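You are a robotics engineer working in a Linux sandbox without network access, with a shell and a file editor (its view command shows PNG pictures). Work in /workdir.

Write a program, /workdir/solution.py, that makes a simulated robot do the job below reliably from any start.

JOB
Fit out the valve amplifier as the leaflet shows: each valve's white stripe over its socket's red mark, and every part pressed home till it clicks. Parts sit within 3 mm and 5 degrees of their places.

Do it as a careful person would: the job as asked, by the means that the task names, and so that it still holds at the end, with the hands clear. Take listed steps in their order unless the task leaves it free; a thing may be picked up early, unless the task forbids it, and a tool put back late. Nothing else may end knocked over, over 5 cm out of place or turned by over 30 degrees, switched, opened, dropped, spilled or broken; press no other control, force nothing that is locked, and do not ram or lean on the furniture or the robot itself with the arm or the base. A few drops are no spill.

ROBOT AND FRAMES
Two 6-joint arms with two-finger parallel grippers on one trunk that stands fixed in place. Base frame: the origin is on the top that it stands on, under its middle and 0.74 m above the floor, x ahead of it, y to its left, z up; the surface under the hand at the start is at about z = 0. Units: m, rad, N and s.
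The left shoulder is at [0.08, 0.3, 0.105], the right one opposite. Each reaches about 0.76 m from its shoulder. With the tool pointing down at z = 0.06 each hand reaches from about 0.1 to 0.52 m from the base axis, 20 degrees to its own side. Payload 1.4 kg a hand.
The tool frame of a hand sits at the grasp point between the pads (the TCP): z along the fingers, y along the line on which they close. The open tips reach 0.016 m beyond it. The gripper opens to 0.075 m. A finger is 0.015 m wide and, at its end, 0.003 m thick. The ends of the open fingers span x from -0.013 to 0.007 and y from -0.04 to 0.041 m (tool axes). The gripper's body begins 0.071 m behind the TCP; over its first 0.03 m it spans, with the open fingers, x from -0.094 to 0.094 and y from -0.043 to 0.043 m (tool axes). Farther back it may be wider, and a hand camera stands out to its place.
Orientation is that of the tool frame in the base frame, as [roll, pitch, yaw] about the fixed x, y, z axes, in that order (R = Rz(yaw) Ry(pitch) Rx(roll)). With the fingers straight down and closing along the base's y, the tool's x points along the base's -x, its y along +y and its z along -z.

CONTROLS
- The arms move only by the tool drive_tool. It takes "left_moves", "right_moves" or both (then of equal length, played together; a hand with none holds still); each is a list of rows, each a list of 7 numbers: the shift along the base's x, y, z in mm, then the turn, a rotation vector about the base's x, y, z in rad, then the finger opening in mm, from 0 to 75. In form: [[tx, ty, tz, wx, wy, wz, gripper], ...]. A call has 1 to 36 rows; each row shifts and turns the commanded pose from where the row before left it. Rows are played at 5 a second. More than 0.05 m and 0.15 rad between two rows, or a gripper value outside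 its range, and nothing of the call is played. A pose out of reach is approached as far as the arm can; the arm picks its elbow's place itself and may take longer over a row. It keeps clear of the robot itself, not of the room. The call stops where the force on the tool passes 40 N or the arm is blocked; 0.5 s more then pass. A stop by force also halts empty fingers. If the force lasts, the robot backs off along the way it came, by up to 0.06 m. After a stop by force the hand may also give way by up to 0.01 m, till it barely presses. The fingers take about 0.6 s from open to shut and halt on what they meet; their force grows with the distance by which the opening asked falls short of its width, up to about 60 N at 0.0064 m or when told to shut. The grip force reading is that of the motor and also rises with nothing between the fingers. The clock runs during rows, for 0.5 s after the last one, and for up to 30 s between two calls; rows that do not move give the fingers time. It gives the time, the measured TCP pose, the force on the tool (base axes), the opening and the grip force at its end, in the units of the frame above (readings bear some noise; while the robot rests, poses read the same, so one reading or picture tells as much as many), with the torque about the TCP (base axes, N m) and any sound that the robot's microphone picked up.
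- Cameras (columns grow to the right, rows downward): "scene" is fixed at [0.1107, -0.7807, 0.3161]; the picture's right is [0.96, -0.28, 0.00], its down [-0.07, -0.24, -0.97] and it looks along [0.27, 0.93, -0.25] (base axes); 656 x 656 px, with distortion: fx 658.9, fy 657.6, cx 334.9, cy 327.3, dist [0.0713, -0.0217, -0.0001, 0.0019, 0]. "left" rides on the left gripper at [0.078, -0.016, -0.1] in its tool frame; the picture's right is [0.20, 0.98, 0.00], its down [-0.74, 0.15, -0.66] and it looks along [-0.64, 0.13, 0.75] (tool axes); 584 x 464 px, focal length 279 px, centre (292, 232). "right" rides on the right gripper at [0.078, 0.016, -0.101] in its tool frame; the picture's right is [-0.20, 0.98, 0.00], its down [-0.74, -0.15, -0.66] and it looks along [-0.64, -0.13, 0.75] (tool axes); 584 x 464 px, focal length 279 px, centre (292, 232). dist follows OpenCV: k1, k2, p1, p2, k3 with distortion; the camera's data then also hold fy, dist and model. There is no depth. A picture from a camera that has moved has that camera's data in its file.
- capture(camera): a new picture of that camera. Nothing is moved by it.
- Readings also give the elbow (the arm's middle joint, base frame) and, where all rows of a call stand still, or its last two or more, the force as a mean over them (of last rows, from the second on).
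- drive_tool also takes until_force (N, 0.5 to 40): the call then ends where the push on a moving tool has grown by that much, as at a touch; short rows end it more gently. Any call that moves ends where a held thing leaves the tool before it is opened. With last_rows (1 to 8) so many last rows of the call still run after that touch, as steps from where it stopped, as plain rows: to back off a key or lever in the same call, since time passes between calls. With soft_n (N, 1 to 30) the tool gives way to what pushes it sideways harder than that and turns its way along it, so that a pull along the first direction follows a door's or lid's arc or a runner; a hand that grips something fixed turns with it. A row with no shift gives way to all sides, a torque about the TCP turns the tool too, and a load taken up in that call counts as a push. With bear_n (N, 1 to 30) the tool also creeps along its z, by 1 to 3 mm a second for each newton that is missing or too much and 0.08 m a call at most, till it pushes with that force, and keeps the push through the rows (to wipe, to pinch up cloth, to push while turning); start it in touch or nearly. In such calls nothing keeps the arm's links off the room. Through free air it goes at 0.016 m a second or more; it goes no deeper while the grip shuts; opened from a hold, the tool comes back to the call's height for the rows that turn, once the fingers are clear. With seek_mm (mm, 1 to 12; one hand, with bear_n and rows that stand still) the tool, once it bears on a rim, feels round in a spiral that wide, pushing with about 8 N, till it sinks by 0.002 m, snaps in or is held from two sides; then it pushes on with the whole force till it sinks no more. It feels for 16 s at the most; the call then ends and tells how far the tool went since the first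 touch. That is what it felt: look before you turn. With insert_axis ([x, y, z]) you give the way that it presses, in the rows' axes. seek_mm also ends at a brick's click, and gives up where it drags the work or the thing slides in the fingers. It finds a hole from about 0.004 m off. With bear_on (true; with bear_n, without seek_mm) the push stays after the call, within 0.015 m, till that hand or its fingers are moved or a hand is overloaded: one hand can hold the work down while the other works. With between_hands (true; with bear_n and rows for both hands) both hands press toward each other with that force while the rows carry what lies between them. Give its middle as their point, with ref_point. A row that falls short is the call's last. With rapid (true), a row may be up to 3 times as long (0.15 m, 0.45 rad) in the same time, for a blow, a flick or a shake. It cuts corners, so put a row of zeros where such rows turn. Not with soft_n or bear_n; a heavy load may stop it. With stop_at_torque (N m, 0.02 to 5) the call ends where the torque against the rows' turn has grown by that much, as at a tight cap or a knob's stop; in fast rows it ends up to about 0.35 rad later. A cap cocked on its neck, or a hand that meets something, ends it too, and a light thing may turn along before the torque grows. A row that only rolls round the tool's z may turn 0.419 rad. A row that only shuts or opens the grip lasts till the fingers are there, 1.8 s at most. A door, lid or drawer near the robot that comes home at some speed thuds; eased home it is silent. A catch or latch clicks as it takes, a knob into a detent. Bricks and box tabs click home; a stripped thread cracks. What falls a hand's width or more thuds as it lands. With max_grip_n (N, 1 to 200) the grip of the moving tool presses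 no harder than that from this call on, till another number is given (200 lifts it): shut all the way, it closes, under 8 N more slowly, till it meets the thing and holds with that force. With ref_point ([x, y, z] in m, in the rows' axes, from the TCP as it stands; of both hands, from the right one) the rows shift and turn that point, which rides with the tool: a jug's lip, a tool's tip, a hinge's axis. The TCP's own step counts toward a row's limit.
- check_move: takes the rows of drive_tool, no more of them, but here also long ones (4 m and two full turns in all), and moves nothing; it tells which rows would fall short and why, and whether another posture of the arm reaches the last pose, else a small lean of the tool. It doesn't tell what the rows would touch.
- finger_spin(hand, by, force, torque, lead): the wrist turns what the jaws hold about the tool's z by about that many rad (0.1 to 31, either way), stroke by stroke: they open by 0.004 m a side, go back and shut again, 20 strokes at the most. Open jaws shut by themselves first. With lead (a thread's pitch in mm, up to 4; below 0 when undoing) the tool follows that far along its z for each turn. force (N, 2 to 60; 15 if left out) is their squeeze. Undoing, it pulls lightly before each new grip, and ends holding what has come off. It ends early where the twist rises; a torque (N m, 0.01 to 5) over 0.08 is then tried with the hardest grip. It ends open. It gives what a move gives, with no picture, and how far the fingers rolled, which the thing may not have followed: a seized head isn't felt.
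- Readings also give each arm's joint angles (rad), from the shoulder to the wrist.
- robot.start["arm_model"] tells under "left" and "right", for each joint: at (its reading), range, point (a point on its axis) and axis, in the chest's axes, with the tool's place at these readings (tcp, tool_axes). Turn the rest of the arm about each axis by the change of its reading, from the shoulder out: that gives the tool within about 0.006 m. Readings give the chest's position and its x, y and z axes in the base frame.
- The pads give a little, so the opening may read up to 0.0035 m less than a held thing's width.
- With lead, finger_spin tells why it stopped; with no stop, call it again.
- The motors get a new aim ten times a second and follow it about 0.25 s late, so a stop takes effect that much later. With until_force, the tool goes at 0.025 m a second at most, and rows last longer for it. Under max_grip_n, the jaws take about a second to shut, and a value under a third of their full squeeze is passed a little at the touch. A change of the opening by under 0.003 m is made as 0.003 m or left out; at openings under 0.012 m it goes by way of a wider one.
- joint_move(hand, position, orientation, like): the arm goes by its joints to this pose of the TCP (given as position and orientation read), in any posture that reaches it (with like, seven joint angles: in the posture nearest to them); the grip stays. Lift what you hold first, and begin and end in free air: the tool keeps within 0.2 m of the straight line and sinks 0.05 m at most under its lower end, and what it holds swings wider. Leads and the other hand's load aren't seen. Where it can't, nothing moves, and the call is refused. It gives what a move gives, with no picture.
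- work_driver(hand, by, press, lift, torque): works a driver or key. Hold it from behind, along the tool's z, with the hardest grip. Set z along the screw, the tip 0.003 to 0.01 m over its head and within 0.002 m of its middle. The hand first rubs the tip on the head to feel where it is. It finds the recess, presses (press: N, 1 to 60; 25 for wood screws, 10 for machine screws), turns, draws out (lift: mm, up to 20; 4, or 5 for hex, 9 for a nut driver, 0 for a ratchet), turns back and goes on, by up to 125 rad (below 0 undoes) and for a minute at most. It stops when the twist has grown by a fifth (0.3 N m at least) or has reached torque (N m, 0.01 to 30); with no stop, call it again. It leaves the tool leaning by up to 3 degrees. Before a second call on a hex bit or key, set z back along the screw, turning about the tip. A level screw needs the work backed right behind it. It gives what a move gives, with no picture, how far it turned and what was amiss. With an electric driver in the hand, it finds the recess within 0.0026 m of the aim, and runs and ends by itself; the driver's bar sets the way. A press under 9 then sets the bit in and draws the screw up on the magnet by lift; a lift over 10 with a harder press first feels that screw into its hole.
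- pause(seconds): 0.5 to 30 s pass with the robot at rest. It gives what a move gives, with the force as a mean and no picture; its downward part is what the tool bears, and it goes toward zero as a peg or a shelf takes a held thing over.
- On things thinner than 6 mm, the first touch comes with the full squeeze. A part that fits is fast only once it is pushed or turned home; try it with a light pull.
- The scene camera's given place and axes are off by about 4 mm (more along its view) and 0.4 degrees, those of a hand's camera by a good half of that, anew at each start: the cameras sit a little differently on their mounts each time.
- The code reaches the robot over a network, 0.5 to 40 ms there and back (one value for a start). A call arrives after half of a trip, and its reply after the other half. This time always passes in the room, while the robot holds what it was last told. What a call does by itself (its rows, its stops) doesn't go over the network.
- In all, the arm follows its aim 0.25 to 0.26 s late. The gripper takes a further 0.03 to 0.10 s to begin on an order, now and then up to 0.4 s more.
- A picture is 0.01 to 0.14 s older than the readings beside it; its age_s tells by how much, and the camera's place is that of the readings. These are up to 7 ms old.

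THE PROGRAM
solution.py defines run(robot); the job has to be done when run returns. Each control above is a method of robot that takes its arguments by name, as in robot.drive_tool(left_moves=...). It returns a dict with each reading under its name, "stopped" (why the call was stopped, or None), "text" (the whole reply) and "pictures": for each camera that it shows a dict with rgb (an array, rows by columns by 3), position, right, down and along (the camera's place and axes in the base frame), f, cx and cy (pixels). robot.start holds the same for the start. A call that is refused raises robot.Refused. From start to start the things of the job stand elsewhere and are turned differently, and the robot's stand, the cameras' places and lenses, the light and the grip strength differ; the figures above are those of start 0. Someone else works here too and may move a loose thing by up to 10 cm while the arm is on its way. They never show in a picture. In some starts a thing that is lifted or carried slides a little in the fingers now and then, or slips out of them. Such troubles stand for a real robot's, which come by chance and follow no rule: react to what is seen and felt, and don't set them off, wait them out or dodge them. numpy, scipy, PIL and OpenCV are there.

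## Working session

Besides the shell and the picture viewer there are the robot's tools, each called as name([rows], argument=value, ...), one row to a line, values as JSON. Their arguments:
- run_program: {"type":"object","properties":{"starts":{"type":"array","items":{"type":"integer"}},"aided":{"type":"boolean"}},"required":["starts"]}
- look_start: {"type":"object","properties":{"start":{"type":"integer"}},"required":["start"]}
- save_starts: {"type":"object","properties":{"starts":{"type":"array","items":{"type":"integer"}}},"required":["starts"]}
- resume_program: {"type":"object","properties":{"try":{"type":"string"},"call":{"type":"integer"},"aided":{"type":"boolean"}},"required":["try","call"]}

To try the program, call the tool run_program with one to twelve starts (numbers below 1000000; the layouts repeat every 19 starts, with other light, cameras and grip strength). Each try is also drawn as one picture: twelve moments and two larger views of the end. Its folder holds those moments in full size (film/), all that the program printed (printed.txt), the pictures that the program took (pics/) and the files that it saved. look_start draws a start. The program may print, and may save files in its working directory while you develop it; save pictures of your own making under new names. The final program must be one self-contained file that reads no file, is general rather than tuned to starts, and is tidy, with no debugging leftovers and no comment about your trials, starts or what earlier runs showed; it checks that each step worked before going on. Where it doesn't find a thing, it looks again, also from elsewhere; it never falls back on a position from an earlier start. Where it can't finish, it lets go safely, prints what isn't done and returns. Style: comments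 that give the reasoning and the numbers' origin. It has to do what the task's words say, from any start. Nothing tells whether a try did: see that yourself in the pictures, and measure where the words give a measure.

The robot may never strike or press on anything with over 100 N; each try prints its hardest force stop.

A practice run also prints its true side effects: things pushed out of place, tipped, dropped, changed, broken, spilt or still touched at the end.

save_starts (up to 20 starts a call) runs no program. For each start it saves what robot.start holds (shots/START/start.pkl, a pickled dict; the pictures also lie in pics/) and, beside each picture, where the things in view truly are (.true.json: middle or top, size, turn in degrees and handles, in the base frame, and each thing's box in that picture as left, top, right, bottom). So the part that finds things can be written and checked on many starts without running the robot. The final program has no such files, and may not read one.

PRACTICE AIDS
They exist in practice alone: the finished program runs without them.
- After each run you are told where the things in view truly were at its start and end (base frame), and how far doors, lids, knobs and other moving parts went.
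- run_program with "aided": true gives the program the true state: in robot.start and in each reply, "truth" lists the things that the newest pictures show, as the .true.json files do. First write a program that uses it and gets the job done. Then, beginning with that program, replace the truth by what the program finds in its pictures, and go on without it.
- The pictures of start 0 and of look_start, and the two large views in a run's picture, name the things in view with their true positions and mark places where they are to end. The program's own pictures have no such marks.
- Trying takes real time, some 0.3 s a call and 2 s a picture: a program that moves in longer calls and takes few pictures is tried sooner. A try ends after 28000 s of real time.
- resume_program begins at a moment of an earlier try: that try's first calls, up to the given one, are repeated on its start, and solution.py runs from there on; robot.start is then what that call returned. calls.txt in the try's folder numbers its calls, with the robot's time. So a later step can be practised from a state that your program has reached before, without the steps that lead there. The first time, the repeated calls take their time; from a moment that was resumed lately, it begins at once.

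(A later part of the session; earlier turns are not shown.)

```bash
cd /workdir && ls runs/011_start10 runs/011_start10/* | head -60 && cat runs/011_start10/log.txt | tail -40 && wc -l src/*.py exp/*.py
```

```text
runs/011_start10/calls.txt
runs/011_start10/film.png
runs/011_start10/log.pkl
runs/011_start10/log.txt
runs/011_start10/ov_008.jpg
runs/011_start10/ov_010.jpg
runs/011_start10/ov_013.jpg
runs/011_start10/ov_015.jpg
runs/011_start10/ov_018.jpg
runs/011_start10/printed.txt
runs/011_start10/solution.py

runs/011_start10:
calls.txt
film
film.png
log.pkl
log.txt
ov_008.jpg
ov_010.jpg
ov_013.jpg
ov_015.jpg
ov_018.jpg
pics
printed.txt
solution.py

runs/011_start10/film:
00_0s.png
01_7s.png
02_7s.png
03_14s.png
04_14s.png
05_21s.png
06_21s.png
07_27s.png
08_27s.png
09_34s.png
10_34s.png
11_34s.png

runs/011_start10/pics:
000_left.json
000_left.png
000_right.json
000_right.png
000_scene.json
000_scene.png
005_right.json
005_right.png
007_left.json
007_left.png
010_right.json
010_right.png
012_right.json
012_right.png
016_left.json
016_left.png
019_left.json
019_left.png
  #1 l 9 [392.1 297.8 239.3] F [ 1.6 -0.6  1.1] w75.1 
  #2 r 9 [ 397.5 -297.6  239.7] F [ 0.2 -0.1  1.6] w75.1 
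  #3 r 10 [ 260.8 -400.4  270.8] F [-0.2  0.6  1.1] w75.1 
  #5 l 9 [261.  400.5 270.8] F [ 0.7 -0.3 -0.5] w75.1 
  #7 r 18 [278.8  20.5 207.9] F [-0.4 -1.2 -2. ] w75.1 
  see #8 r amplifier 0.83 635  sur [ 5.1  9.3  5.   1.3 -2.1  1. ] [325.  83.   0.] y-45.4 l0.1  
  #9 r 9 [322.9  12.2 189.2] F [0.  1.  0.7] w75.1 
  see #10 r amplifier 0.83 566  sur [-0.1 -0.6 -0.9 -0.2  0.1 -0.2] [325.  83.   0.] y-45.1 l0.1  
  #11 r 21 [ 263.  -404.6  271.6] F [ 1.8 -0.8  0.5] w75.1 
  #12 l 14 [259.3 132.3 207.9] F [-0.1  0.6  1.2] w75.1 
  see #13 l amplifier 0.87 484  sur [-11.3  -5.5 -10.6  -3.2   2.4   1.7] [325.1  83.1   0. ] y-45.9 l0.2  
  #14 l 9 [249.9  98.8 175.9] F [-0.1  0.1  0.2] w75.1 
  see #15 l amplifier 0.89 546  sur [ 0.2  2.1  1.9 -0.2 -0.1  0. ] [325.1  83.    0. ] y-46.1 l0.3  
  #16 l 14 [257.3 399.9 265.2] F [-0.6 -0.7  0.2] w75.1 
===== first large valve left cost 0.0 tilt 35 heading -21 seat 60
  #17 l 11 [370.4 383.9 133.6] F [-2.1  0.8 -0.4] w58.1 
  see #18 l large val 0.27 39 BAD sur [ 7.5  1.2 -0.4  0.4 -0.1  0.7] [376. 380.  19.] y-81.0 l0.0  | T [376. 380.   5. 112.] -81.0 0
   128 src/a_geometry.py
   247 src/b_edges.py
    49 src/c_hand.py
   169 src/d_things.py
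    88 src/e_belief.py
    87 src/f_chain.py
   155 src/g_arm.py
    74 src/h_cell.py
    84 src/i_plan.py
    93 src/j_grasp.py
   125 src/k_task.py
    36 exp/armerr.py
    25 exp/armerr2.py
    76 exp/ba.py
    82 exp/base.py
     5 exp/build.py
    67 exp/cal_amp.py
    52 exp/cal_amp2.py
    39 exp/cal_finger.py
    38 exp/cal_parts.py
    58 exp/cal_parts2.py
    35 exp/calib.py
    64 exp/dev.py
    53 exp/e1.py
    27 exp/e2.py
    22 exp/e3.py
    28 exp/kin.py
    31 exp/lib.py
    15 exp/mont.py
    17 exp/ortho.py
    22 exp/sim.py
    26 exp/t1.py
    22 exp/t2.py
    13 exp/t3.py
    19 exp/t4.py
  2171 total
```

```bash
cd /workdir && cat src/a_geometry.py src/b_edges.py src/c_hand.py
```

```text
import math

import cv2
import numpy as np
from scipy.spatial.transform import Rotation

MM = 0.001
DEG = math.pi / 180
UP = np.array([0.0, 0.0, 1.0])


# ---------------------------------------------------------------- geometry
# A pose is a 4 x 4 matrix that takes a thing's own coordinates to its parent's.

def pose(position=(0, 0, 0), turn=None):
    out = np.eye(4)
    out[:3, 3] = position
    if turn is not None:
        out[:3, :3] = turn
    return out


def inverse(a):
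    return pose(-a[:3, :3].T @ a[:3, 3], a[:3, :3].T)


def apply(a, points):
    return np.asarray(points) @ a[:3, :3].T + a[:3, 3]


def turn_by(vector):
    return cv2.Rodrigues(np.array(vector, float))[0]


def turn_vector(turn):
    return Rotation.from_matrix(turn).as_rotvec()


def about_z(angle):
    return turn_by([0, 0, angle])


def upright(x, y, z=0.0, yaw=0.0):
    return pose([x, y, z], about_z(yaw))


def yaw_of(a):
    return math.atan2(a[1, 0] - a[0, 1], a[0, 0] + a[1, 1])


def lean_of(a):
    return math.acos(min(1.0, a[2, 2]))


def wrap(angle):
    return (angle + math.pi) % (2 * math.pi) - math.pi


def length(v):
    return np.linalg.norm(v, axis=-1)


def unit(v):
    return v / np.maximum(length(v), 1e-12)[..., None]


def nudge(step):
    """The pose that shifts by step[:3] and turns by the rotation vector step[3:]."""
    return pose(step[:3], turn_by(step[3:]))


def step_between(a, b):
    """The step, in a's own axes, for which a @ nudge(step) is b."""
    d = inverse(a) @ b
    return np.r_[d[:3, 3], turn_vector(d[:3, :3])]


class Solid:
    """An upright cylinder (one half width) or box (two) standing on the origin of its pose."""

    def __init__(self, place, half, height):
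        self.place, self.half, self.height = place, np.atleast_1d(half), height

    def moved(self, by):
        return Solid(by @ self.place, self.half, self.height)

    def distance(self, points):
        p = (points - self.place[:3, 3]) @ self.place[:3, :3]
        rise = np.abs(p[..., 2] - self.height / 2) - self.height / 2
        if len(self.half) == 1:
            over = np.stack([np.hypot(p[..., 0], p[..., 1]) - self.half[0], rise], -1)
        else:
            over = np.concatenate([np.abs(p[..., :2]) - self.half, rise[..., None]], -1)
        return length(np.maximum(over, 0)) + np.minimum(over.max(-1), 0)

    def hides(self, eye, points):
        """Which points lie behind the solid. One on its near surface does not."""
        back = inverse(self.place)
        start = apply(back, eye)
        ray = apply(back, points) - start
        ray = np.where(np.abs(ray) < 1e-9, 1e-9, ray)
        spans = [(-start[2] / ray[:, 2], (self.height - start[2]) / ray[:, 2])]
        if len(self.half) == 1:
            a, b = (ray[:, :2] ** 2).sum(1), ray[:, :2] @ start[:2]
            root = np.sqrt(np.maximum(b * b - a * (start[:2] @ start[:2] - self.half[0] ** 2), 0))
            spans.append(((-b - root) / a, (-b + root) / a))
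        else:
            spans += [((-self.half[i] - start[i]) / ray[:, i], (self.half[i] - start[i]) / ray[:, i])
                      for i in (0, 1)]
        enter = np.maximum(np.max([np.minimum(*s) for s in spans], 0), 0)
        leave = np.minimum(np.min([np.maximum(*s) for s in spans], 0), 1)
        return (leave - enter) * length(ray) > 1.5 * MM


def cylinder(x, y, radius, low, high):
    """In millimetres, as are the other shapes of the things."""
    return Solid(upright(x * MM, y * MM, low * MM), radius * MM, (high - low) * MM)


def box(x, y, half_x, half_y, low, high):
    return Solid(upright(x * MM, y * MM, low * MM), [half_x * MM, half_y * MM], (high - low) * MM)


def hidden(solids, eye, points):
    out = np.zeros(len(points), bool)
    for solid in solids:
        out |= solid.hides(eye, points)
    return out


# ---------------------------------------------------------------- fitting shapes to pictures
# The arms' readings are some millimetres and degrees off, but a hand's camera is rigid with its
# fingers. So whatever has to be exact is measured from that camera, by laying the known outline
# of a thing over the edges in the picture.

# What the inner side of an edge has more of than the outer side, as weights on red, green, blue.
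ANY = np.zeros(3)
LIGHT = np.array([1, 1, 1]) / 3
DARK = -LIGHT
RED = np.array([1, -0.7, -0.3])
BLUE = np.array([-0.8, -0.2, 1])
YELLOW = np.array([0.6, 0.4, -1])


class Outline:
    """Points on the edges of a thing as seen from an eye, in the thing's own frame.

    Each has the normal of the plane through the eye and the edge, pointing to the outer side,
    the colour of the inner side and a weight. Shapes are given in millimetres.
    """

    def __init__(self, eye):
        self.eye, self.rows = np.asarray(eye) / MM, []

    def add(self, points, normals, colour, weight):
        n = len(points)
        self.rows.append(np.c_[points * MM, unit(normals), np.tile(colour, (n, 1)), np.full(n, weight)])

    def curve(self, points, tangents, outward, colour, weight):
        normals = np.cross(tangents, points - self.eye)
        self.add(points, normals * np.sign((normals * outward).sum(-1))[:, None], colour, weight)

    def line(self, a, b, outward, colour=ANY, weight=1.0, pitch=3.0):
        a, b = np.array(a, float), np.array(b, float)
        n = max(2, int(length(b - a) / pitch))
        self.curve(a + np.outer((np.arange(n) + 0.5) / n, b - a), b - a, outward, colour, weight)

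    def ring(self, centre, radius, colour=ANY, weight=1.0, half=None, pitch=2.0):
        """A level circle; half is "near" or "far" for a rim whose other half is another edge."""
        n = max(10, int(2 * math.pi * radius / pitch))
        angle = 2 * math.pi * (np.arange(n) + 0.5) / n
        out = np.c_[np.cos(angle), np.sin(angle), np.zeros(n)]
        if half:
            facing = out @ (self.eye - centre) > radius
            out = out[facing == (half == "near")]
        self.curve(centre + radius * out, np.cross(UP, out), out, colour, weight)

    def bore(self, low, high, radius, colour):
        """The outline of what is seen through an upright tube about the origin, from above."""
        for z, other, half in ((low, high, "far"), (high, low, "near")):
            self.ring(np.array([0.0, 0.0, z]), radius, colour, half=half)
            rim = self.rows[-1][:, :3] / MM
            passes = self.eye + (rim - self.eye) * (other - self.eye[2]) / (z - self.eye[2])
            self.rows[-1] = self.rows[-1][length(passes[:, :2]) < radius]

    def flanks(self, centre, profile, colour=ANY, weight=1.0, pitch=2.0):
        """The two sides of a turned shape, whose profile is a list of (height, radius)."""
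        eye = self.eye - [*centre, 0]
        for (z0, r0), (z1, r1) in zip(profile, profile[1:]):
            n = max(1, int(math.hypot(z1 - z0, r1 - r0) / pitch))
            share = (np.arange(n) + 0.5) / n
            z, r, slope = z0 + share * (z1 - z0), r0 + share * (r1 - r0), (r1 - r0) / (z1 - z0)
            cosine = (r - slope * (z - eye[2])) / max(math.hypot(eye[0], eye[1]), 1e-6)
            seen = np.abs(cosine) < 1
            z, r = z[seen], r[seen]
            for side in (-1, 1):
                angle = math.atan2(eye[1], eye[0]) + side * np.arccos(cosine[seen])
                c, s = np.cos(angle), np.sin(angle)
                self.add(np.c_[centre[0] + r * c, centre[1] + r * s, z],
                         np.c_[c, s, np.full(len(z), -slope)], colour, weight)

    def table(self, solids=()):
        """Rows of point, normal, colour and weight, less those behind the solids."""
        rows = np.vstack(self.rows)
        return rows[~hidden(solids, self.eye * MM, rows[:, :3])]


class Picture:
    def __init__(self, data):
        self.rgb = data["rgb"].astype(np.float32)
        self.smooth = cv2.GaussianBlur(self.rgb, (0, 0), 0.7)
        self.height, self.width = self.rgb.shape[:2]
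        self.focal = np.array([data["f"], data.get("fy", data["f"])])
        self.centre = np.array([data["cx"], data["cy"]]) - 0.5
        self.bend = np.asarray(data.get("dist", [0, 0]))[:2]
        axes = Rotation.from_matrix(np.array([data["right"], data["down"], data["along"]]).T)
        self.read = pose(data["position"], axes.as_matrix())
        self.open = np.ones((self.height, self.width), np.uint8)

    def pixels(self, points):
        """Where points, given in the camera's frame, show; far outside for those behind it."""
        depth = points[..., 2:]
        flat = np.clip(points[..., :2] / np.maximum(depth, 1e-6), -1.5, 1.5)
        r2 = (flat ** 2).sum(-1, keepdims=True)
        flat = flat * (1 + self.bend[0] * r2 + self.bend[1] * r2 ** 2)
        return np.where(depth > 0.01, flat * self.focal + self.centre, -999.0)

    def rays(self, pixels):
        flat = bent = (np.asarray(pixels, float) - self.centre) / self.focal
        for _ in range(4):
            r2 = (flat ** 2).sum(-1, keepdims=True)
            flat = bent / (1 + self.bend[0] * r2 + self.bend[1] * r2 ** 2)
        return np.concatenate([flat, np.ones_like(flat[..., :1])], -1)

    def shows(self, pixels, border=4):
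        x, y = np.rint(pixels[..., 0]).astype(int), np.rint(pixels[..., 1]).astype(int)
        inside = (x >= border) & (y >= border) & (x < self.width - border) & (y < self.height - border)
        return inside & (self.open[np.clip(y, 0, self.height - 1), np.clip(x, 0, self.width - 1)] > 0)

    def sample(self, pixels, image=None):
        image = self.smooth if image is None else image
        count = pixels[..., 0].size
        grid = np.zeros((-(-count // 256) * 256 + 256, 2), np.float32)
        grid[:count] = pixels.reshape(-1, 2)
        out = cv2.remap(image, grid.reshape(-1, 256, 2), None, cv2.INTER_LINEAR,
                        borderMode=cv2.BORDER_REPLICATE)
        return out.reshape(len(grid), -1)[:count].reshape(pixels.shape[:-1] + image.shape[2:])


class EdgeSearch:
    """The edges that a picture shows across an outline, within reach pixels of each of its points."""

    STEP = 0.5

    def __init__(self, picture, table, place, reach):
        pixels = picture.pixels(apply(place, table[:, :3]))
        seen = picture.shows(pixels)
        table, self.pixels = table[seen], pixels[seen]
        self.picture, self.points, self.weight = picture, table[:, :3], table[:, 9]
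        self.normals = unit((table[:, 3:6] @ place[:3, :3].T)[:, :2])
        count = int(reach / self.STEP) + 3
        self.offsets = self.STEP * np.arange(-count, count + 1)
        across = self.pixels[:, None] + self.offsets[:, None] * self.normals[:, None]
        along = (self.normals[:, ::-1] * [0.8, -0.8])[:, None]
        colours = sum(picture.sample(across + k * along) for k in (-1, 0, 1)) / 3
        fall = colours[:, :-2] - colours[:, 2:]
        keyed = (fall * table[:, None, 6:9]).sum(-1)
        free = ~table[:, 6:9].any(1)
        keyed[free] = length(fall[free]) / math.sqrt(3)
        self.offsets = self.offsets[1:-1]
        left, mid, right = keyed[:, :-2], keyed[:, 1:-1], keyed[:, 2:]
        peak = (mid > left) & (mid >= right) & picture.shows(across[:, 2:-2], 1)
        # Contrast counts against the brightness there, so that shade does not matter; it levels
        # off, so that one glaring edge does not outvote the right one.
        contrast = np.maximum(mid / (colours[:, 2:-2].mean(-1) + 40) - 0.012, 0) * peak
        strength = contrast ** 2 / (contrast ** 2 + 0.04 ** 2) * (1 + np.minimum(contrast, 0.3))
        exact = self.offsets[1:-1] + self.STEP * (right - left) / np.maximum(2 * (2 * mid - left - right), 1e-6)
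        best = np.argsort(-strength, axis=1)[:, :2 + int(reach / 2)]
        self.strength = np.take_along_axis(strength, best, 1)
        self.found = np.take_along_axis(np.clip(exact, -99, 99), best, 1)

    def shift(self, place):
        return ((self.picture.pixels(apply(place, self.points)) - self.pixels) * self.normals).sum(1)

    def pull(self, shift, blur):
        """For each point, how far off its likeliest edges lie, and how far to trust that (0 to 1)."""
        gap = self.found - shift[:, None]
        votes = self.strength * np.exp(-0.5 * (gap / blur) ** 2)
        total = votes.sum(1)
        return (votes * gap).sum(1) / np.maximum(total, 1e-9), total / (total + 0.15)

    def slopes(self, place):
        """How each point's shift grows with a nudge of the thing."""
        p = apply(place, self.points)
        flat = self.normals * self.picture.focal / p[:, 2:]
        push = np.c_[flat, -(flat * p[:, :2]).sum(1) / p[:, 2]] @ place[:3, :3]
        return np.c_[push, np.cross(self.points, push)]

    def score(self, shift, blur):
        votes = self.strength * np.exp(-0.5 * ((self.found - shift[..., None]) / blur) ** 2)
        return np.minimum(votes.max(-1), 1) @ self.weight


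class Fit:
    """A thing's pose in a camera's frame and what the edges alone tell of a nudge of it.

    found is the weight of the outline that lies on edges, share its part of all that is in view.
    """

    def __init__(self, place, information=None, drive=None, found=0.0, expected=1.0):
        self.place, self.information, self.drive = place, information, drive
        self.found, self.share = found, found / expected


# The edges' errors are not independent, so each is counted as if it were this many pixels off.
EDGE_NOISE = 1.0


def fit_outline(picture, outline, start, spread, prior=None, blurs=(3.0, 1.5, 0.8, 0.6)):
    """Moves a thing from start till its outline lies on the picture's edges.

    outline(eye) gives the table of edges. The prior pose (start, if none) with its covariance
    holds what the picture leaves open.
    """
    place, prior = start, start if prior is None else prior
    stiffness = np.linalg.inv(spread)
    for blur in blurs:
        search = EdgeSearch(picture, outline(inverse(place)[:3, 3]), place, 2.5 * blur + 1)
        if len(search.points) < 8:
            return Fit(start)
        for _ in range(5):
            gap, trust = search.pull(search.shift(place), blur)
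            slopes = search.slopes(place)
            weight = search.weight * trust / max(EDGE_NOISE, blur) ** 2
            information, drive = slopes.T @ (weight[:, None] * slopes), slopes.T @ (weight * gap)
            step = np.linalg.solve(information + stiffness, drive + stiffness @ step_between(place, prior))
            place = place @ nudge(step)
    return Fit(place, information, drive - information @ step,
               search.score(search.shift(place), 0.8), search.weight.sum())


def search_outline(picture, outline, start, spread, tries=3):
    """Like fit_outline, for a start that may be farther off than the edges are apart.

    Poses are drawn from the prior, scored against the edges, and the best few are fitted.
    """
    table = outline(inverse(start)[:3, 3])
    table = table[::1 + len(table) // 250]
    probe = EdgeSearch(picture, table, start, 1)
    if len(probe.points) < 8:
        return Fit(start)
    root = np.linalg.cholesky(spread)
    reach = float(np.clip(2.5 * np.median(length(probe.slopes(start) @ root)), 4, 30))
    search = EdgeSearch(picture, table, start, reach)
    slopes = search.slopes(start) @ root
    draws = np.random.default_rng(0).normal(size=(1500, 6))
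    draws[0] = 0
    shifts = draws @ slopes.T
    scores = search.score(shifts, max(1.2, reach / 12)) / search.weight.sum() - 0.002 * (draws ** 2).sum(1)
    fits = []
    for _ in range(tries):
        best = int(np.argmax(scores))
        fits.append(fit_outline(picture, outline, start @ nudge(root @ draws[best]), spread, start,
                                (2.0, 1.2, 0.8, 0.6)))
        scores[np.abs(shifts - shifts[best]).mean(1) < max(1.5, reach / 10)] = -1
    return max(fits, key=lambda fit: fit.found * fit.share)


def spread_of(shift, turn, about=(0, 0, 0), axes=np.eye(3)):
    """The covariance of a nudge, from deviations in millimetres and degrees.

    Each is one number, or three for the given axes; the turns are about the given point.
    """
    carry = np.block([[axes, np.cross(np.eye(3), about) @ axes], [np.zeros((3, 3)), axes]])
    return carry @ np.diag(np.r_[np.ones(3) * shift * MM, np.ones(3) * turn * DEG] ** 2) @ carry.T


# ---------------------------------------------------------------- the hand's shape
# In tool axes and millimetres, from square-on pictures of the gripper. A finger is a wedge: its
# edge on the camera's side is straight, the other sweeps back to the body.
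# Rows: z, least x, greatest x, thickness.
FINGER = np.array([[16, -5, 7, 3], [0, -21, 8, 7], [-20, -39, 9, 12], [-40, -62, 9, 20],
                   [-51, -94, 10, 27], [-66, -94, 10, 27]], float)
BODY = (-94, 8, 47, -92, -64)


def finger_corners(side, opening, slices=FINGER):
    inner = opening / MM / 2
    return MM * np.array([[x, side * (inner + out), z] for z, low, high, thick in slices
                          for x in (low, high) for out in (0, thick)])


def mask_own_hand(picture, camera_in_tool, opening, margin=5):
    """Marks the part of a hand camera's picture that the gripper itself fills."""
    low, high, half, back, front = BODY
    body = MM * np.array([[x, y, z] for x in (low, high) for y in (-half - 8, half + 8) for z in (back - 20, front)])
    pieces = [body] + [finger_corners(side, opening, FINGER[i:i + 2])
                       for side in (-1, 1) for i in range(len(FINGER) - 1)]
    filled = np.zeros_like(picture.open)
    for piece in pieces:
        pixels = picture.pixels(apply(inverse(camera_in_tool), piece))
        cv2.fillConvexPoly(filled, cv2.convexHull(np.rint(pixels).astype(np.int32)), 1)
    picture.open = 1 - cv2.dilate(filled, cv2.getStructuringElement(cv2.MORPH_ELLIPSE, (2 * margin + 1,) * 2))


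def finger_balls(opening):
    """Rows of centre and radius of balls that fill both fingers."""
    rows, z = [], FINGER[0, 0] - 2
    while z > FINGER[-1, 0]:
        low, high, thick = (np.interp(-z, -FINGER[:, 0], FINGER[:, i]) for i in (1, 2, 3))
        radius = max(thick / 2, 2.5)
        for x in np.linspace(low + 0.7 * radius, high - 0.7 * radius, 2 + int((high - low) / radius / 2.2)):
            rows += [[x, side * (opening / MM / 2 + thick / 2), z, radius] for side in (-1, 1)]
        z -= 1.4 * radius
    return MM * np.array(rows)


def palm_balls(camera):
    """The same for the gripper's body, its motor, and the camera on its stalk."""
    rows = [[x, y, -78, 16] for x in np.linspace(-82, -4, 5) for y in np.linspace(-35, 35, 4)]
    rows += [[-82, 0, -100, 16]] + [[-44, 0, z, 32] for z in (-110, -135, -160, -185)]
    eye = camera / MM + [7, 0, -6]
    rows += [[*eye, 18]] + [[*(eye + share * ([-14, 0, -120] - eye)), 8] for share in np.linspace(0.2, 1, 6)]
    return MM * np.array(rows)
```

```bash
cd /workdir && cat src/d_things.py src/e_belief.py src/f_chain.py
```

```text
# ---------------------------------------------------------------- the things
# Sizes are in millimetres, measured by fitting these outlines to hand-camera pictures from many
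# sides. A thing's origin is the middle of its foot; a valve's is the underside of its base.

def level(z):
    return np.array([0.0, 0.0, z])


class Amplifier:
    """Its x runs from the balance to the volume shaft; the red marks face its -y."""

    name = "amplifier"
    DECK, SOCKET_TOP, TRANSFORMER_TOP = 46.0, 62.0, 94.0
    SOCKET_Y, SHAFT_X, SHAFT_Y, SHAFT_TOP = -4.0, 36.0, -56.0, 61.0
    # x, radius, thin holes (x, y), thick holes (x, y), the mark's middle and half length
    SOCKETS = [(-68.0, 20.9, (5.4, -5.54), (6.19, 6.06), -17.4, 2.5),
               (0.0, 15.86, (4.59, -4.7), (5.26, 5.16), -13.3, 1.5),
               (68.0, 20.9, (5.4, -5.54), (6.19, 6.06), -17.4, 2.5)]

    def __init__(self):
        deck = self.DECK
        self.solids = [box(0, 0, 114, 82, 1, deck - 1), cylinder(0, 60, 13.3, deck, 87.2)]
        self.solids += [cylinder(x, self.SOCKET_Y, radius - 0.6, deck, self.SOCKET_TOP)
                        for x, radius, *_ in self.SOCKETS]
        self.solids += [box(side * 55, 60.2, 31.7, 18.9, deck, self.TRANSFORMER_TOP) for side in (-1, 1)]
        self.cores = self.solids

    def draw(self, out):
        deck, top, eye, y = self.DECK, self.SOCKET_TOP, out.eye, self.SOCKET_Y
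        for x, radius, thin, thick, mark, half in self.SOCKETS:
            out.ring(np.array([x, y, top]), radius - 0.42, LIGHT, half="far")
            out.ring(np.array([x, y, deck]), radius, LIGHT, half="near")
            out.flanks((x, y), [(deck, radius), (top - 1, radius)], LIGHT)
            for side in (-1, 1):
                out.ring(np.array([x + side * thin[0], y + thin[1], top]), 1.43, DARK, 0.6)
                out.ring(np.array([x + side * thick[0], y + thick[1], top]), 1.93, DARK, 0.6)
                out.line([x + side * 1.16, y + mark - half, top], [x + side * 1.16, y + mark + half, top],
                         [side, 0, 0], DARK, pitch=1.5)
        for side in (-1, 1):
            # The wooden cheeks, the shafts, and those top edges of a transformer that face away.
            out.line([side * 103.16, -80, 45.37], [side * 103.16, 80, 45.37], [-side, 0, 0], RED)
            if side * eye[0] < 114.39:
                out.line([side * 114.39, -80, 45.37], [side * 114.39, 80, 45.37], [side, 0, 0], RED)
            out.ring(np.array([side * self.SHAFT_X, self.SHAFT_Y, self.SHAFT_TOP]), 2.13, ANY, 0.5)
            z = self.TRANSFORMER_TOP
            for edge, way in ((41.3, -1), (79.1, 1)):
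                if way * (eye[1] - edge) < 0:
                    out.line([side * 27, edge, z], [side * 83, edge, z], [0, way, 0], DARK)
            for edge, way in ((23.3, -1), (86.8, 1)):
                if way * (side * eye[0] - edge) < 0:
                    out.line([side * edge, 46, z], [side * edge, 75, z], [side * way, 0, 0], DARK)
        out.line([-100, -82.89, deck], [100, -82.89, deck], [0, -1, 0], DARK)
        if eye[1] < 82.27:
            out.line([-100, 82.27, deck], [100, 82.27, deck], [0, 1, 0], DARK)
        # The blue capacitor and the two printed words.
        out.ring(np.array([0, 60, 87.2]), 13.57, BLUE, half="far")
        out.ring(np.array([0, 60, deck]), 13.57, BLUE, half="near")
        out.flanks((0, 60), [(deck, 13.57), (87.2, 13.57)], BLUE)
        for left, right in ((-80.36, -54.0), (58.15, 83.79)):
            out.line([left, -68.0, deck], [right, -68.0, deck], [0, -1, 0], LIGHT)
            out.line([left, -63.6, deck], [right, -63.6, deck], [0, 1, 0], LIGHT)
            out.line([left, -67, deck], [left, -64.6, deck], [-1, 0, 0], LIGHT)
            out.line([right, -67, deck], [right, -64.6, deck], [1, 0, 0], LIGHT)


class Valve:
    """The white stripe is on the base's -y side."""

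    PINS = 14.0

    def __init__(self, name, colour, radius, base, discs, disc_radius, glass, dome, socket):
        self.pins = [(side * x, y, radius) for (x, y), radius in zip(socket[2:4], (1.3, 1.75)) for side in (-1, 1)]
        self.name, self.colour, self.radius, self.base = name, colour, radius, base
        self.discs, self.disc_radius, self.glass, self.dome = discs, disc_radius, glass, dome
        self.height = dome[-1][0]
        self.widest = max(radius, max(r for _, r in glass))
        self.solids = [cylinder(0, 0, self.widest, 0, self.height), cylinder(0, 0, 10, -self.PINS, 0)]
        self.cores = [cylinder(0, 0, radius - 1, 0, base - 1), cylinder(0, 0, 6, *discs),
                      cylinder(0, 0, dome[0][1] - 2, dome[0][0] + 1, dome[0][0] + 4)]
        self.cores += [cylinder(0, 0, disc_radius - 0.5, z - 2, z - 0.2) for z in discs]

    def draw(self, out):
        radius, base = self.radius, self.base
        out.flanks((0, 0), [(0.5, radius), (base - 0.5, radius)], self.colour)
        out.ring(level(0), radius - 0.25, self.colour, half="near")
        out.ring(level(base), radius + 0.2, self.colour, half="far")
        for z in self.discs:
            out.ring(level(z), self.disc_radius, LIGHT, half="near")
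        out.ring(level(self.dome[0][0]), self.dome[0][1], ANY, half="near")
        out.flanks((0, 0), self.dome)
        out.flanks((0, 0), self.glass, DARK, 0.5)
        for x, y, thickness in self.pins:
            out.flanks((x, y), [(1.5 - self.PINS, thickness), (0, thickness)], YELLOW, pitch=0.8)
        if -out.eye[1] > radius + 0.3 * abs(out.eye[0]):
            y = -radius - 0.4
            for side in (-1, 1):
                out.line([side * 1.69, y, 1.5], [side * 1.69, y, base - 0.6], [side, 0, 0], LIGHT, pitch=1.5)


class Guard:
    """A brass cage: three rings on six rods."""

    name, height, widest = "guard", 116.0, 24.7
    RINGS = [(0, 11.3, 24.7, 21.2), (56.1, 59.7, 24.7, 21.2), (100.5, 116, 24.4, 21.1)]
    solids, cores = [cylinder(0, 0, widest, 0, height)], []

    def draw(self, out):
        for low, high, outer, inner in self.RINGS:
            out.flanks((0, 0), [(low, outer), (high, outer)], YELLOW)
            if out.eye[2] > high:
                out.ring(level(high), outer, YELLOW, half="far")
                out.ring(level(low), outer, YELLOW, half="near")
                out.bore(low, high, inner, -YELLOW)
        out.ring(level(self.height), 21.1, ANY, 0.5, half="far")
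        out.ring(level(self.height), 24.4, ANY, 0.5, half="near")
        for rod in range(6):
            centre = 23.54 * math.cos(rod * 60 * DEG), 23.54 * math.sin(rod * 60 * DEG)
            for below, above in zip(self.RINGS, self.RINGS[1:]):
                out.flanks(centre, [(below[1] + 2, 1.28), (above[0] - 2, 1.28)], YELLOW, pitch=5)


class Drum:
    """A plain upright cylinder: the can, which has a hole in its top, or a knob."""

    def __init__(self, name, radius, height, colour=ANY, hole=0.0):
        self.name, self.widest, self.height, self.colour, self.hole = name, radius, height, colour, hole
        self.solids = [cylinder(0, 0, radius, 0, height)]
        self.cores = [cylinder(0, 0, radius - 0.7, 0, height - 0.2)]

    def draw(self, out):
        radius, top = self.widest, level(self.height)
        out.ring(top, radius, self.colour, half="far")
        out.ring(top, radius, ANY, half="near")
        out.flanks((0, 0), [(1, radius), (self.height, radius)], self.colour)
        out.ring(level(0), radius, self.colour, 0.5, half="near")
        if self.hole:
            out.ring(top, self.hole, DARK)


class OpenFingers:
    """The silhouette of the two fingers at their widest, in tool axes, as their own camera has it."""

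    name, solids, cores = "fingers", [], []
    # z, how far the outer edge stands out from the pad, x of the pad's far edge
    EDGES = [(13, 2.25, -9.05), (7, 3.32, -14.56), (0, 4.56, -20.08), (-12, 6.65, -27.93), (-28, 13.21, -38.68)]

    def draw(self, out):
        for side in (-1, 1):
            pad = side * 37.5
            for (z0, out0, x0), (z1, out1, x1) in zip(self.EDGES, self.EDGES[1:]):
                out.line([7.13, pad + side * out0, z0], [7.13, pad + side * out1, z1], [0, side, 0], DARK, pitch=1.5)
                out.line([x0, pad + side * 0.22, z0], [x1, pad + side * 0.22, z1], [-1, 0, 0], DARK, pitch=1.5)
            out.line([-4, pad, 16.49], [5, pad, 16.49], [0, 0, 1], DARK, pitch=1.0)


AMPLIFIER = Amplifier()
LARGE_VALVE = Valve("large valve", DARK, 15.64, 21.05, (32.8, 70.42), 11.79,
                    [(23, 14.28), (45, 16.98), (57, 18.21), (66, 17.78), (76, 13.5), (86.16, 12.4)],
                    [(86.16, 12.11), (89, 9.74), (92, 3.2), (93, 0.1)], AMPLIFIER.SOCKETS[0])
SMALL_VALVE = Valve("small valve", RED, 13.55, 16.03, (28.69, 49.23), 10.3,
                    [(18, 12.5), (54, 12.5), (59.31, 11.7)],
                    [(59.31, 11.43), (61, 8.5), (63, 4.5), (64, 0.1)], AMPLIFIER.SOCKETS[1])
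GUARD = Guard()
CAN = Drum("shield can", 18.05, 86.0, hole=6.54)
BRASS_KNOB = Drum("brass knob", 12.0, 20.0, YELLOW)
SILVER_KNOB = Drum("silver knob", 15.5, 20.0)
STAND = Drum("stand", 20.1, 15.0)


# ---------------------------------------------------------------- what is believed
# One Kalman filter holds the errors of both arms and the poses of all things, so that every
# picture also calibrates the arm that took it.

class Unknown:
    """A pose, or six angles, that the belief estimates; a step of it has six numbers."""

    def __init__(self, value, first):
        self.value, self.span = value, slice(first, first + 6)

    def after(self, step):
        return self.value @ nudge(step) if self.value.ndim == 2 else self.value + step


class Belief:
    def __init__(self):
        self.unknowns, self.spread = [], np.zeros((0, 0))

    def add(self, value, spread):
        unknown = Unknown(value, len(self.spread))
        self.unknowns.append(unknown)
        self.spread = np.pad(self.spread, (0, 6))
        self.reset(unknown, value, spread)
        return unknown

    def reset(self, unknown, value, spread):
        self.fade(unknown, 0.0, spread)
        unknown.value = value

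    def fade(self, unknown, keep, spread):
        """Keeps only a share of what is known of the unknown; spread is that of knowing nothing."""
        self.spread[unknown.span] *= keep
        self.spread[:, unknown.span] *= keep
        self.loosen(unknown, (1 - keep ** 2) * spread)

    def loosen(self, unknown, spread):
        self.spread[unknown.span, unknown.span] += spread

    def slopes(self, measure, unknowns):
        """How a nudge of the pose measure() grows with the steps of all unknowns."""
        middle, out = measure(), np.zeros((6, len(self.spread)))
        for unknown in unknowns:
            kept = unknown.value
            for i, step in enumerate(1e-5 * np.eye(6)):
                unknown.value = unknown.after(step)
                out[:, unknown.span.start + i] = step_between(middle, measure()) / 1e-5
                unknown.value = kept
        return out

    def spread_in(self, measure, unknowns):
        slopes = self.slopes(measure, unknowns)
        return slopes @ self.spread @ slopes.T

    def learn(self, measure, unknowns, fit, noise):
        """Takes in a fit of the pose measure(); noise is the error that its edges have in common."""
        soften = np.linalg.inv(np.eye(6) + fit.information @ noise)
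        information, drive = soften @ fit.information, soften @ fit.drive
        before = [unknown.value for unknown in self.unknowns]
        step = np.zeros(len(self.spread))
        for _ in range(2):
            slopes = self.slopes(measure, unknowns)
            gain = self.spread @ slopes.T @ np.linalg.inv(np.eye(6) + information @ slopes @ self.spread @ slopes.T)
            step = gain @ (drive + information @ (step_between(measure(), fit.place) + slopes @ step))
            for unknown, value in zip(self.unknowns, before):
                unknown.value = value
                unknown.value = unknown.after(step[unknown.span])
        self.spread = self.spread - gain @ information @ slopes @ self.spread
        self.spread = (self.spread + self.spread.T) / 2


class Thing:
    """One thing of the job. Its pose is kept relative to what bears it: a hand, the amplifier, or
    (with no bearer) the table."""

    def __init__(self, belief, kind, place, spread):
        self.kind, self.bearer, self.own = kind, None, belief.add(place, spread)

    def place(self):
        return self.own.value if self.bearer is None else self.bearer.place() @ self.own.value

    def unknowns(self):
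        return [self.own] + (self.bearer.unknowns() if self.bearer else [])

    def solids(self):
        place = self.place()
        return [solid.moved(place) for solid in self.kind.solids]


# ---------------------------------------------------------------- an arm's joints

class Chain:
    """Kinematics from the robot's arm model. All methods take stacks of joint angles or poses."""

    def __init__(self, start, side):
        model = start["arm_model"][side]
        chest = pose(start["chest position"], np.array(start["chest axes"]).T)
        self.real = [i for i, axis in enumerate(model["axis"]) if any(axis)]
        self.rest, self.range = (np.array(model[key])[self.real] for key in ("at", "range"))
        self.points = apply(chest, np.array(model["point"])[self.real])
        self.axes = unit(np.array(model["axis"])[self.real] @ chest[:3, :3].T)
        self.rest_tool = chest @ pose(model["tcp"], Rotation.from_matrix(np.array(model["tool_axes"]).T).as_matrix())
        self.cross = np.cross(np.eye(3), self.axes[:, None])

    def links(self, joints):
        """How each link has moved since the rest posture."""
        angle = (joints - self.rest)[..., None, None]
        out = np.zeros(joints.shape + (4, 4))
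        out[..., :3, :3] = np.eye(3) + np.sin(angle) * self.cross + (1 - np.cos(angle)) * (self.cross @ self.cross)
        out[..., :3, 3] = self.points - (out[..., :3, :3] @ self.points[..., None])[..., 0]
        out[..., 3, 3] = 1
        for i in range(1, 6):
            out[..., i, :, :] = out[..., i - 1, :, :] @ out[..., i, :, :]
        return out

    def tool(self, joints):
        return self.links(joints)[..., 5, :, :] @ self.rest_tool

    def pivots(self, links):
        return (links[..., :3, :3] @ self.points[..., None])[..., 0] + links[..., :3, 3]

    def slopes(self, links):
        """For each joint, how the TCP shifts and turns with it."""
        axes = (links[..., :3, :3] @ self.axes[..., None])[..., 0]
        tcp = (links[..., 5:, :, :] @ self.rest_tool)[..., :3, 3]
        return np.concatenate([np.cross(axes, tcp - self.pivots(links)), axes], -1)

    def slack(self, joints):
        """The least angle that is left to a joint's end."""
        return np.minimum(joints - self.range[:, 0], self.range[:, 1] - joints).min(-1)

    def solve(self, goals, seeds=None):
        """Joint angles for the tool poses, and whether each was met. The elbow stays up."""
        goals = np.reshape(goals, (-1, 4, 4))
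        joints = np.tile(self.rest, (len(goals), 1))
        if seeds is None:
            out = goals[:, :2, 3] - self.points[0, :2]
            rest = self.rest_tool[:2, 3] - self.points[0, :2]
            joints[:, 0] += self.axes[0, 2] * wrap(np.arctan2(out[:, 1], out[:, 0]) - math.atan2(rest[1], rest[0]))
        else:
            joints[:] = seeds
        busy = np.arange(len(goals))
        for _ in range(25):
            links = self.links(joints[busy])
            tool = links[:, 5] @ self.rest_tool
            # A turn counts as the way that it makes at a lever of 0.2 m.
            miss = np.c_[goals[busy, :3, 3] - tool[:, :3, 3],
                         0.2 * turn_vector(goals[busy, :3, :3] @ tool[:, :3, :3].transpose(0, 2, 1))]
            slopes = self.slopes(links) * [1, 1, 1, 0.2, 0.2, 0.2]
            step = np.linalg.solve(slopes @ slopes.transpose(0, 2, 1) + 1e-5 * np.eye(6), slopes @ miss[..., None])[..., 0]
            step /= np.maximum(1, np.abs(step).max(1) / 0.5)[:, None]
            joints[busy] = np.clip(joints[busy] + step, self.range[:, 0] - 0.2, self.range[:, 1] + 0.2)
            busy = busy[length(miss) > 0.02 * MM]
            if not len(busy):
                break
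        met = np.ones(len(goals), bool)
        met[busy] = False
        return joints, met


def tool_turn(heading, tilt):
    """The tool's axes when it leans by tilt from straight down toward heading, jaws level.

    With a tilt above zero the hand's camera is on the low side.
    """
    angles = np.stack(np.broadcast_arrays(-np.asarray(tilt), heading), -1)
    return Rotation.from_euler("yz", angles).as_matrix() @ np.diag([-1.0, 1.0, -1.0])


def poses(positions, turns):
    positions = np.asarray(positions)
    out = np.zeros(np.broadcast_shapes(positions.shape[:-1], turns.shape[:-2]) + (4, 4))
    out[..., :3, :3], out[..., :3, 3], out[..., 3, 3] = turns, positions, 1
    return out
```

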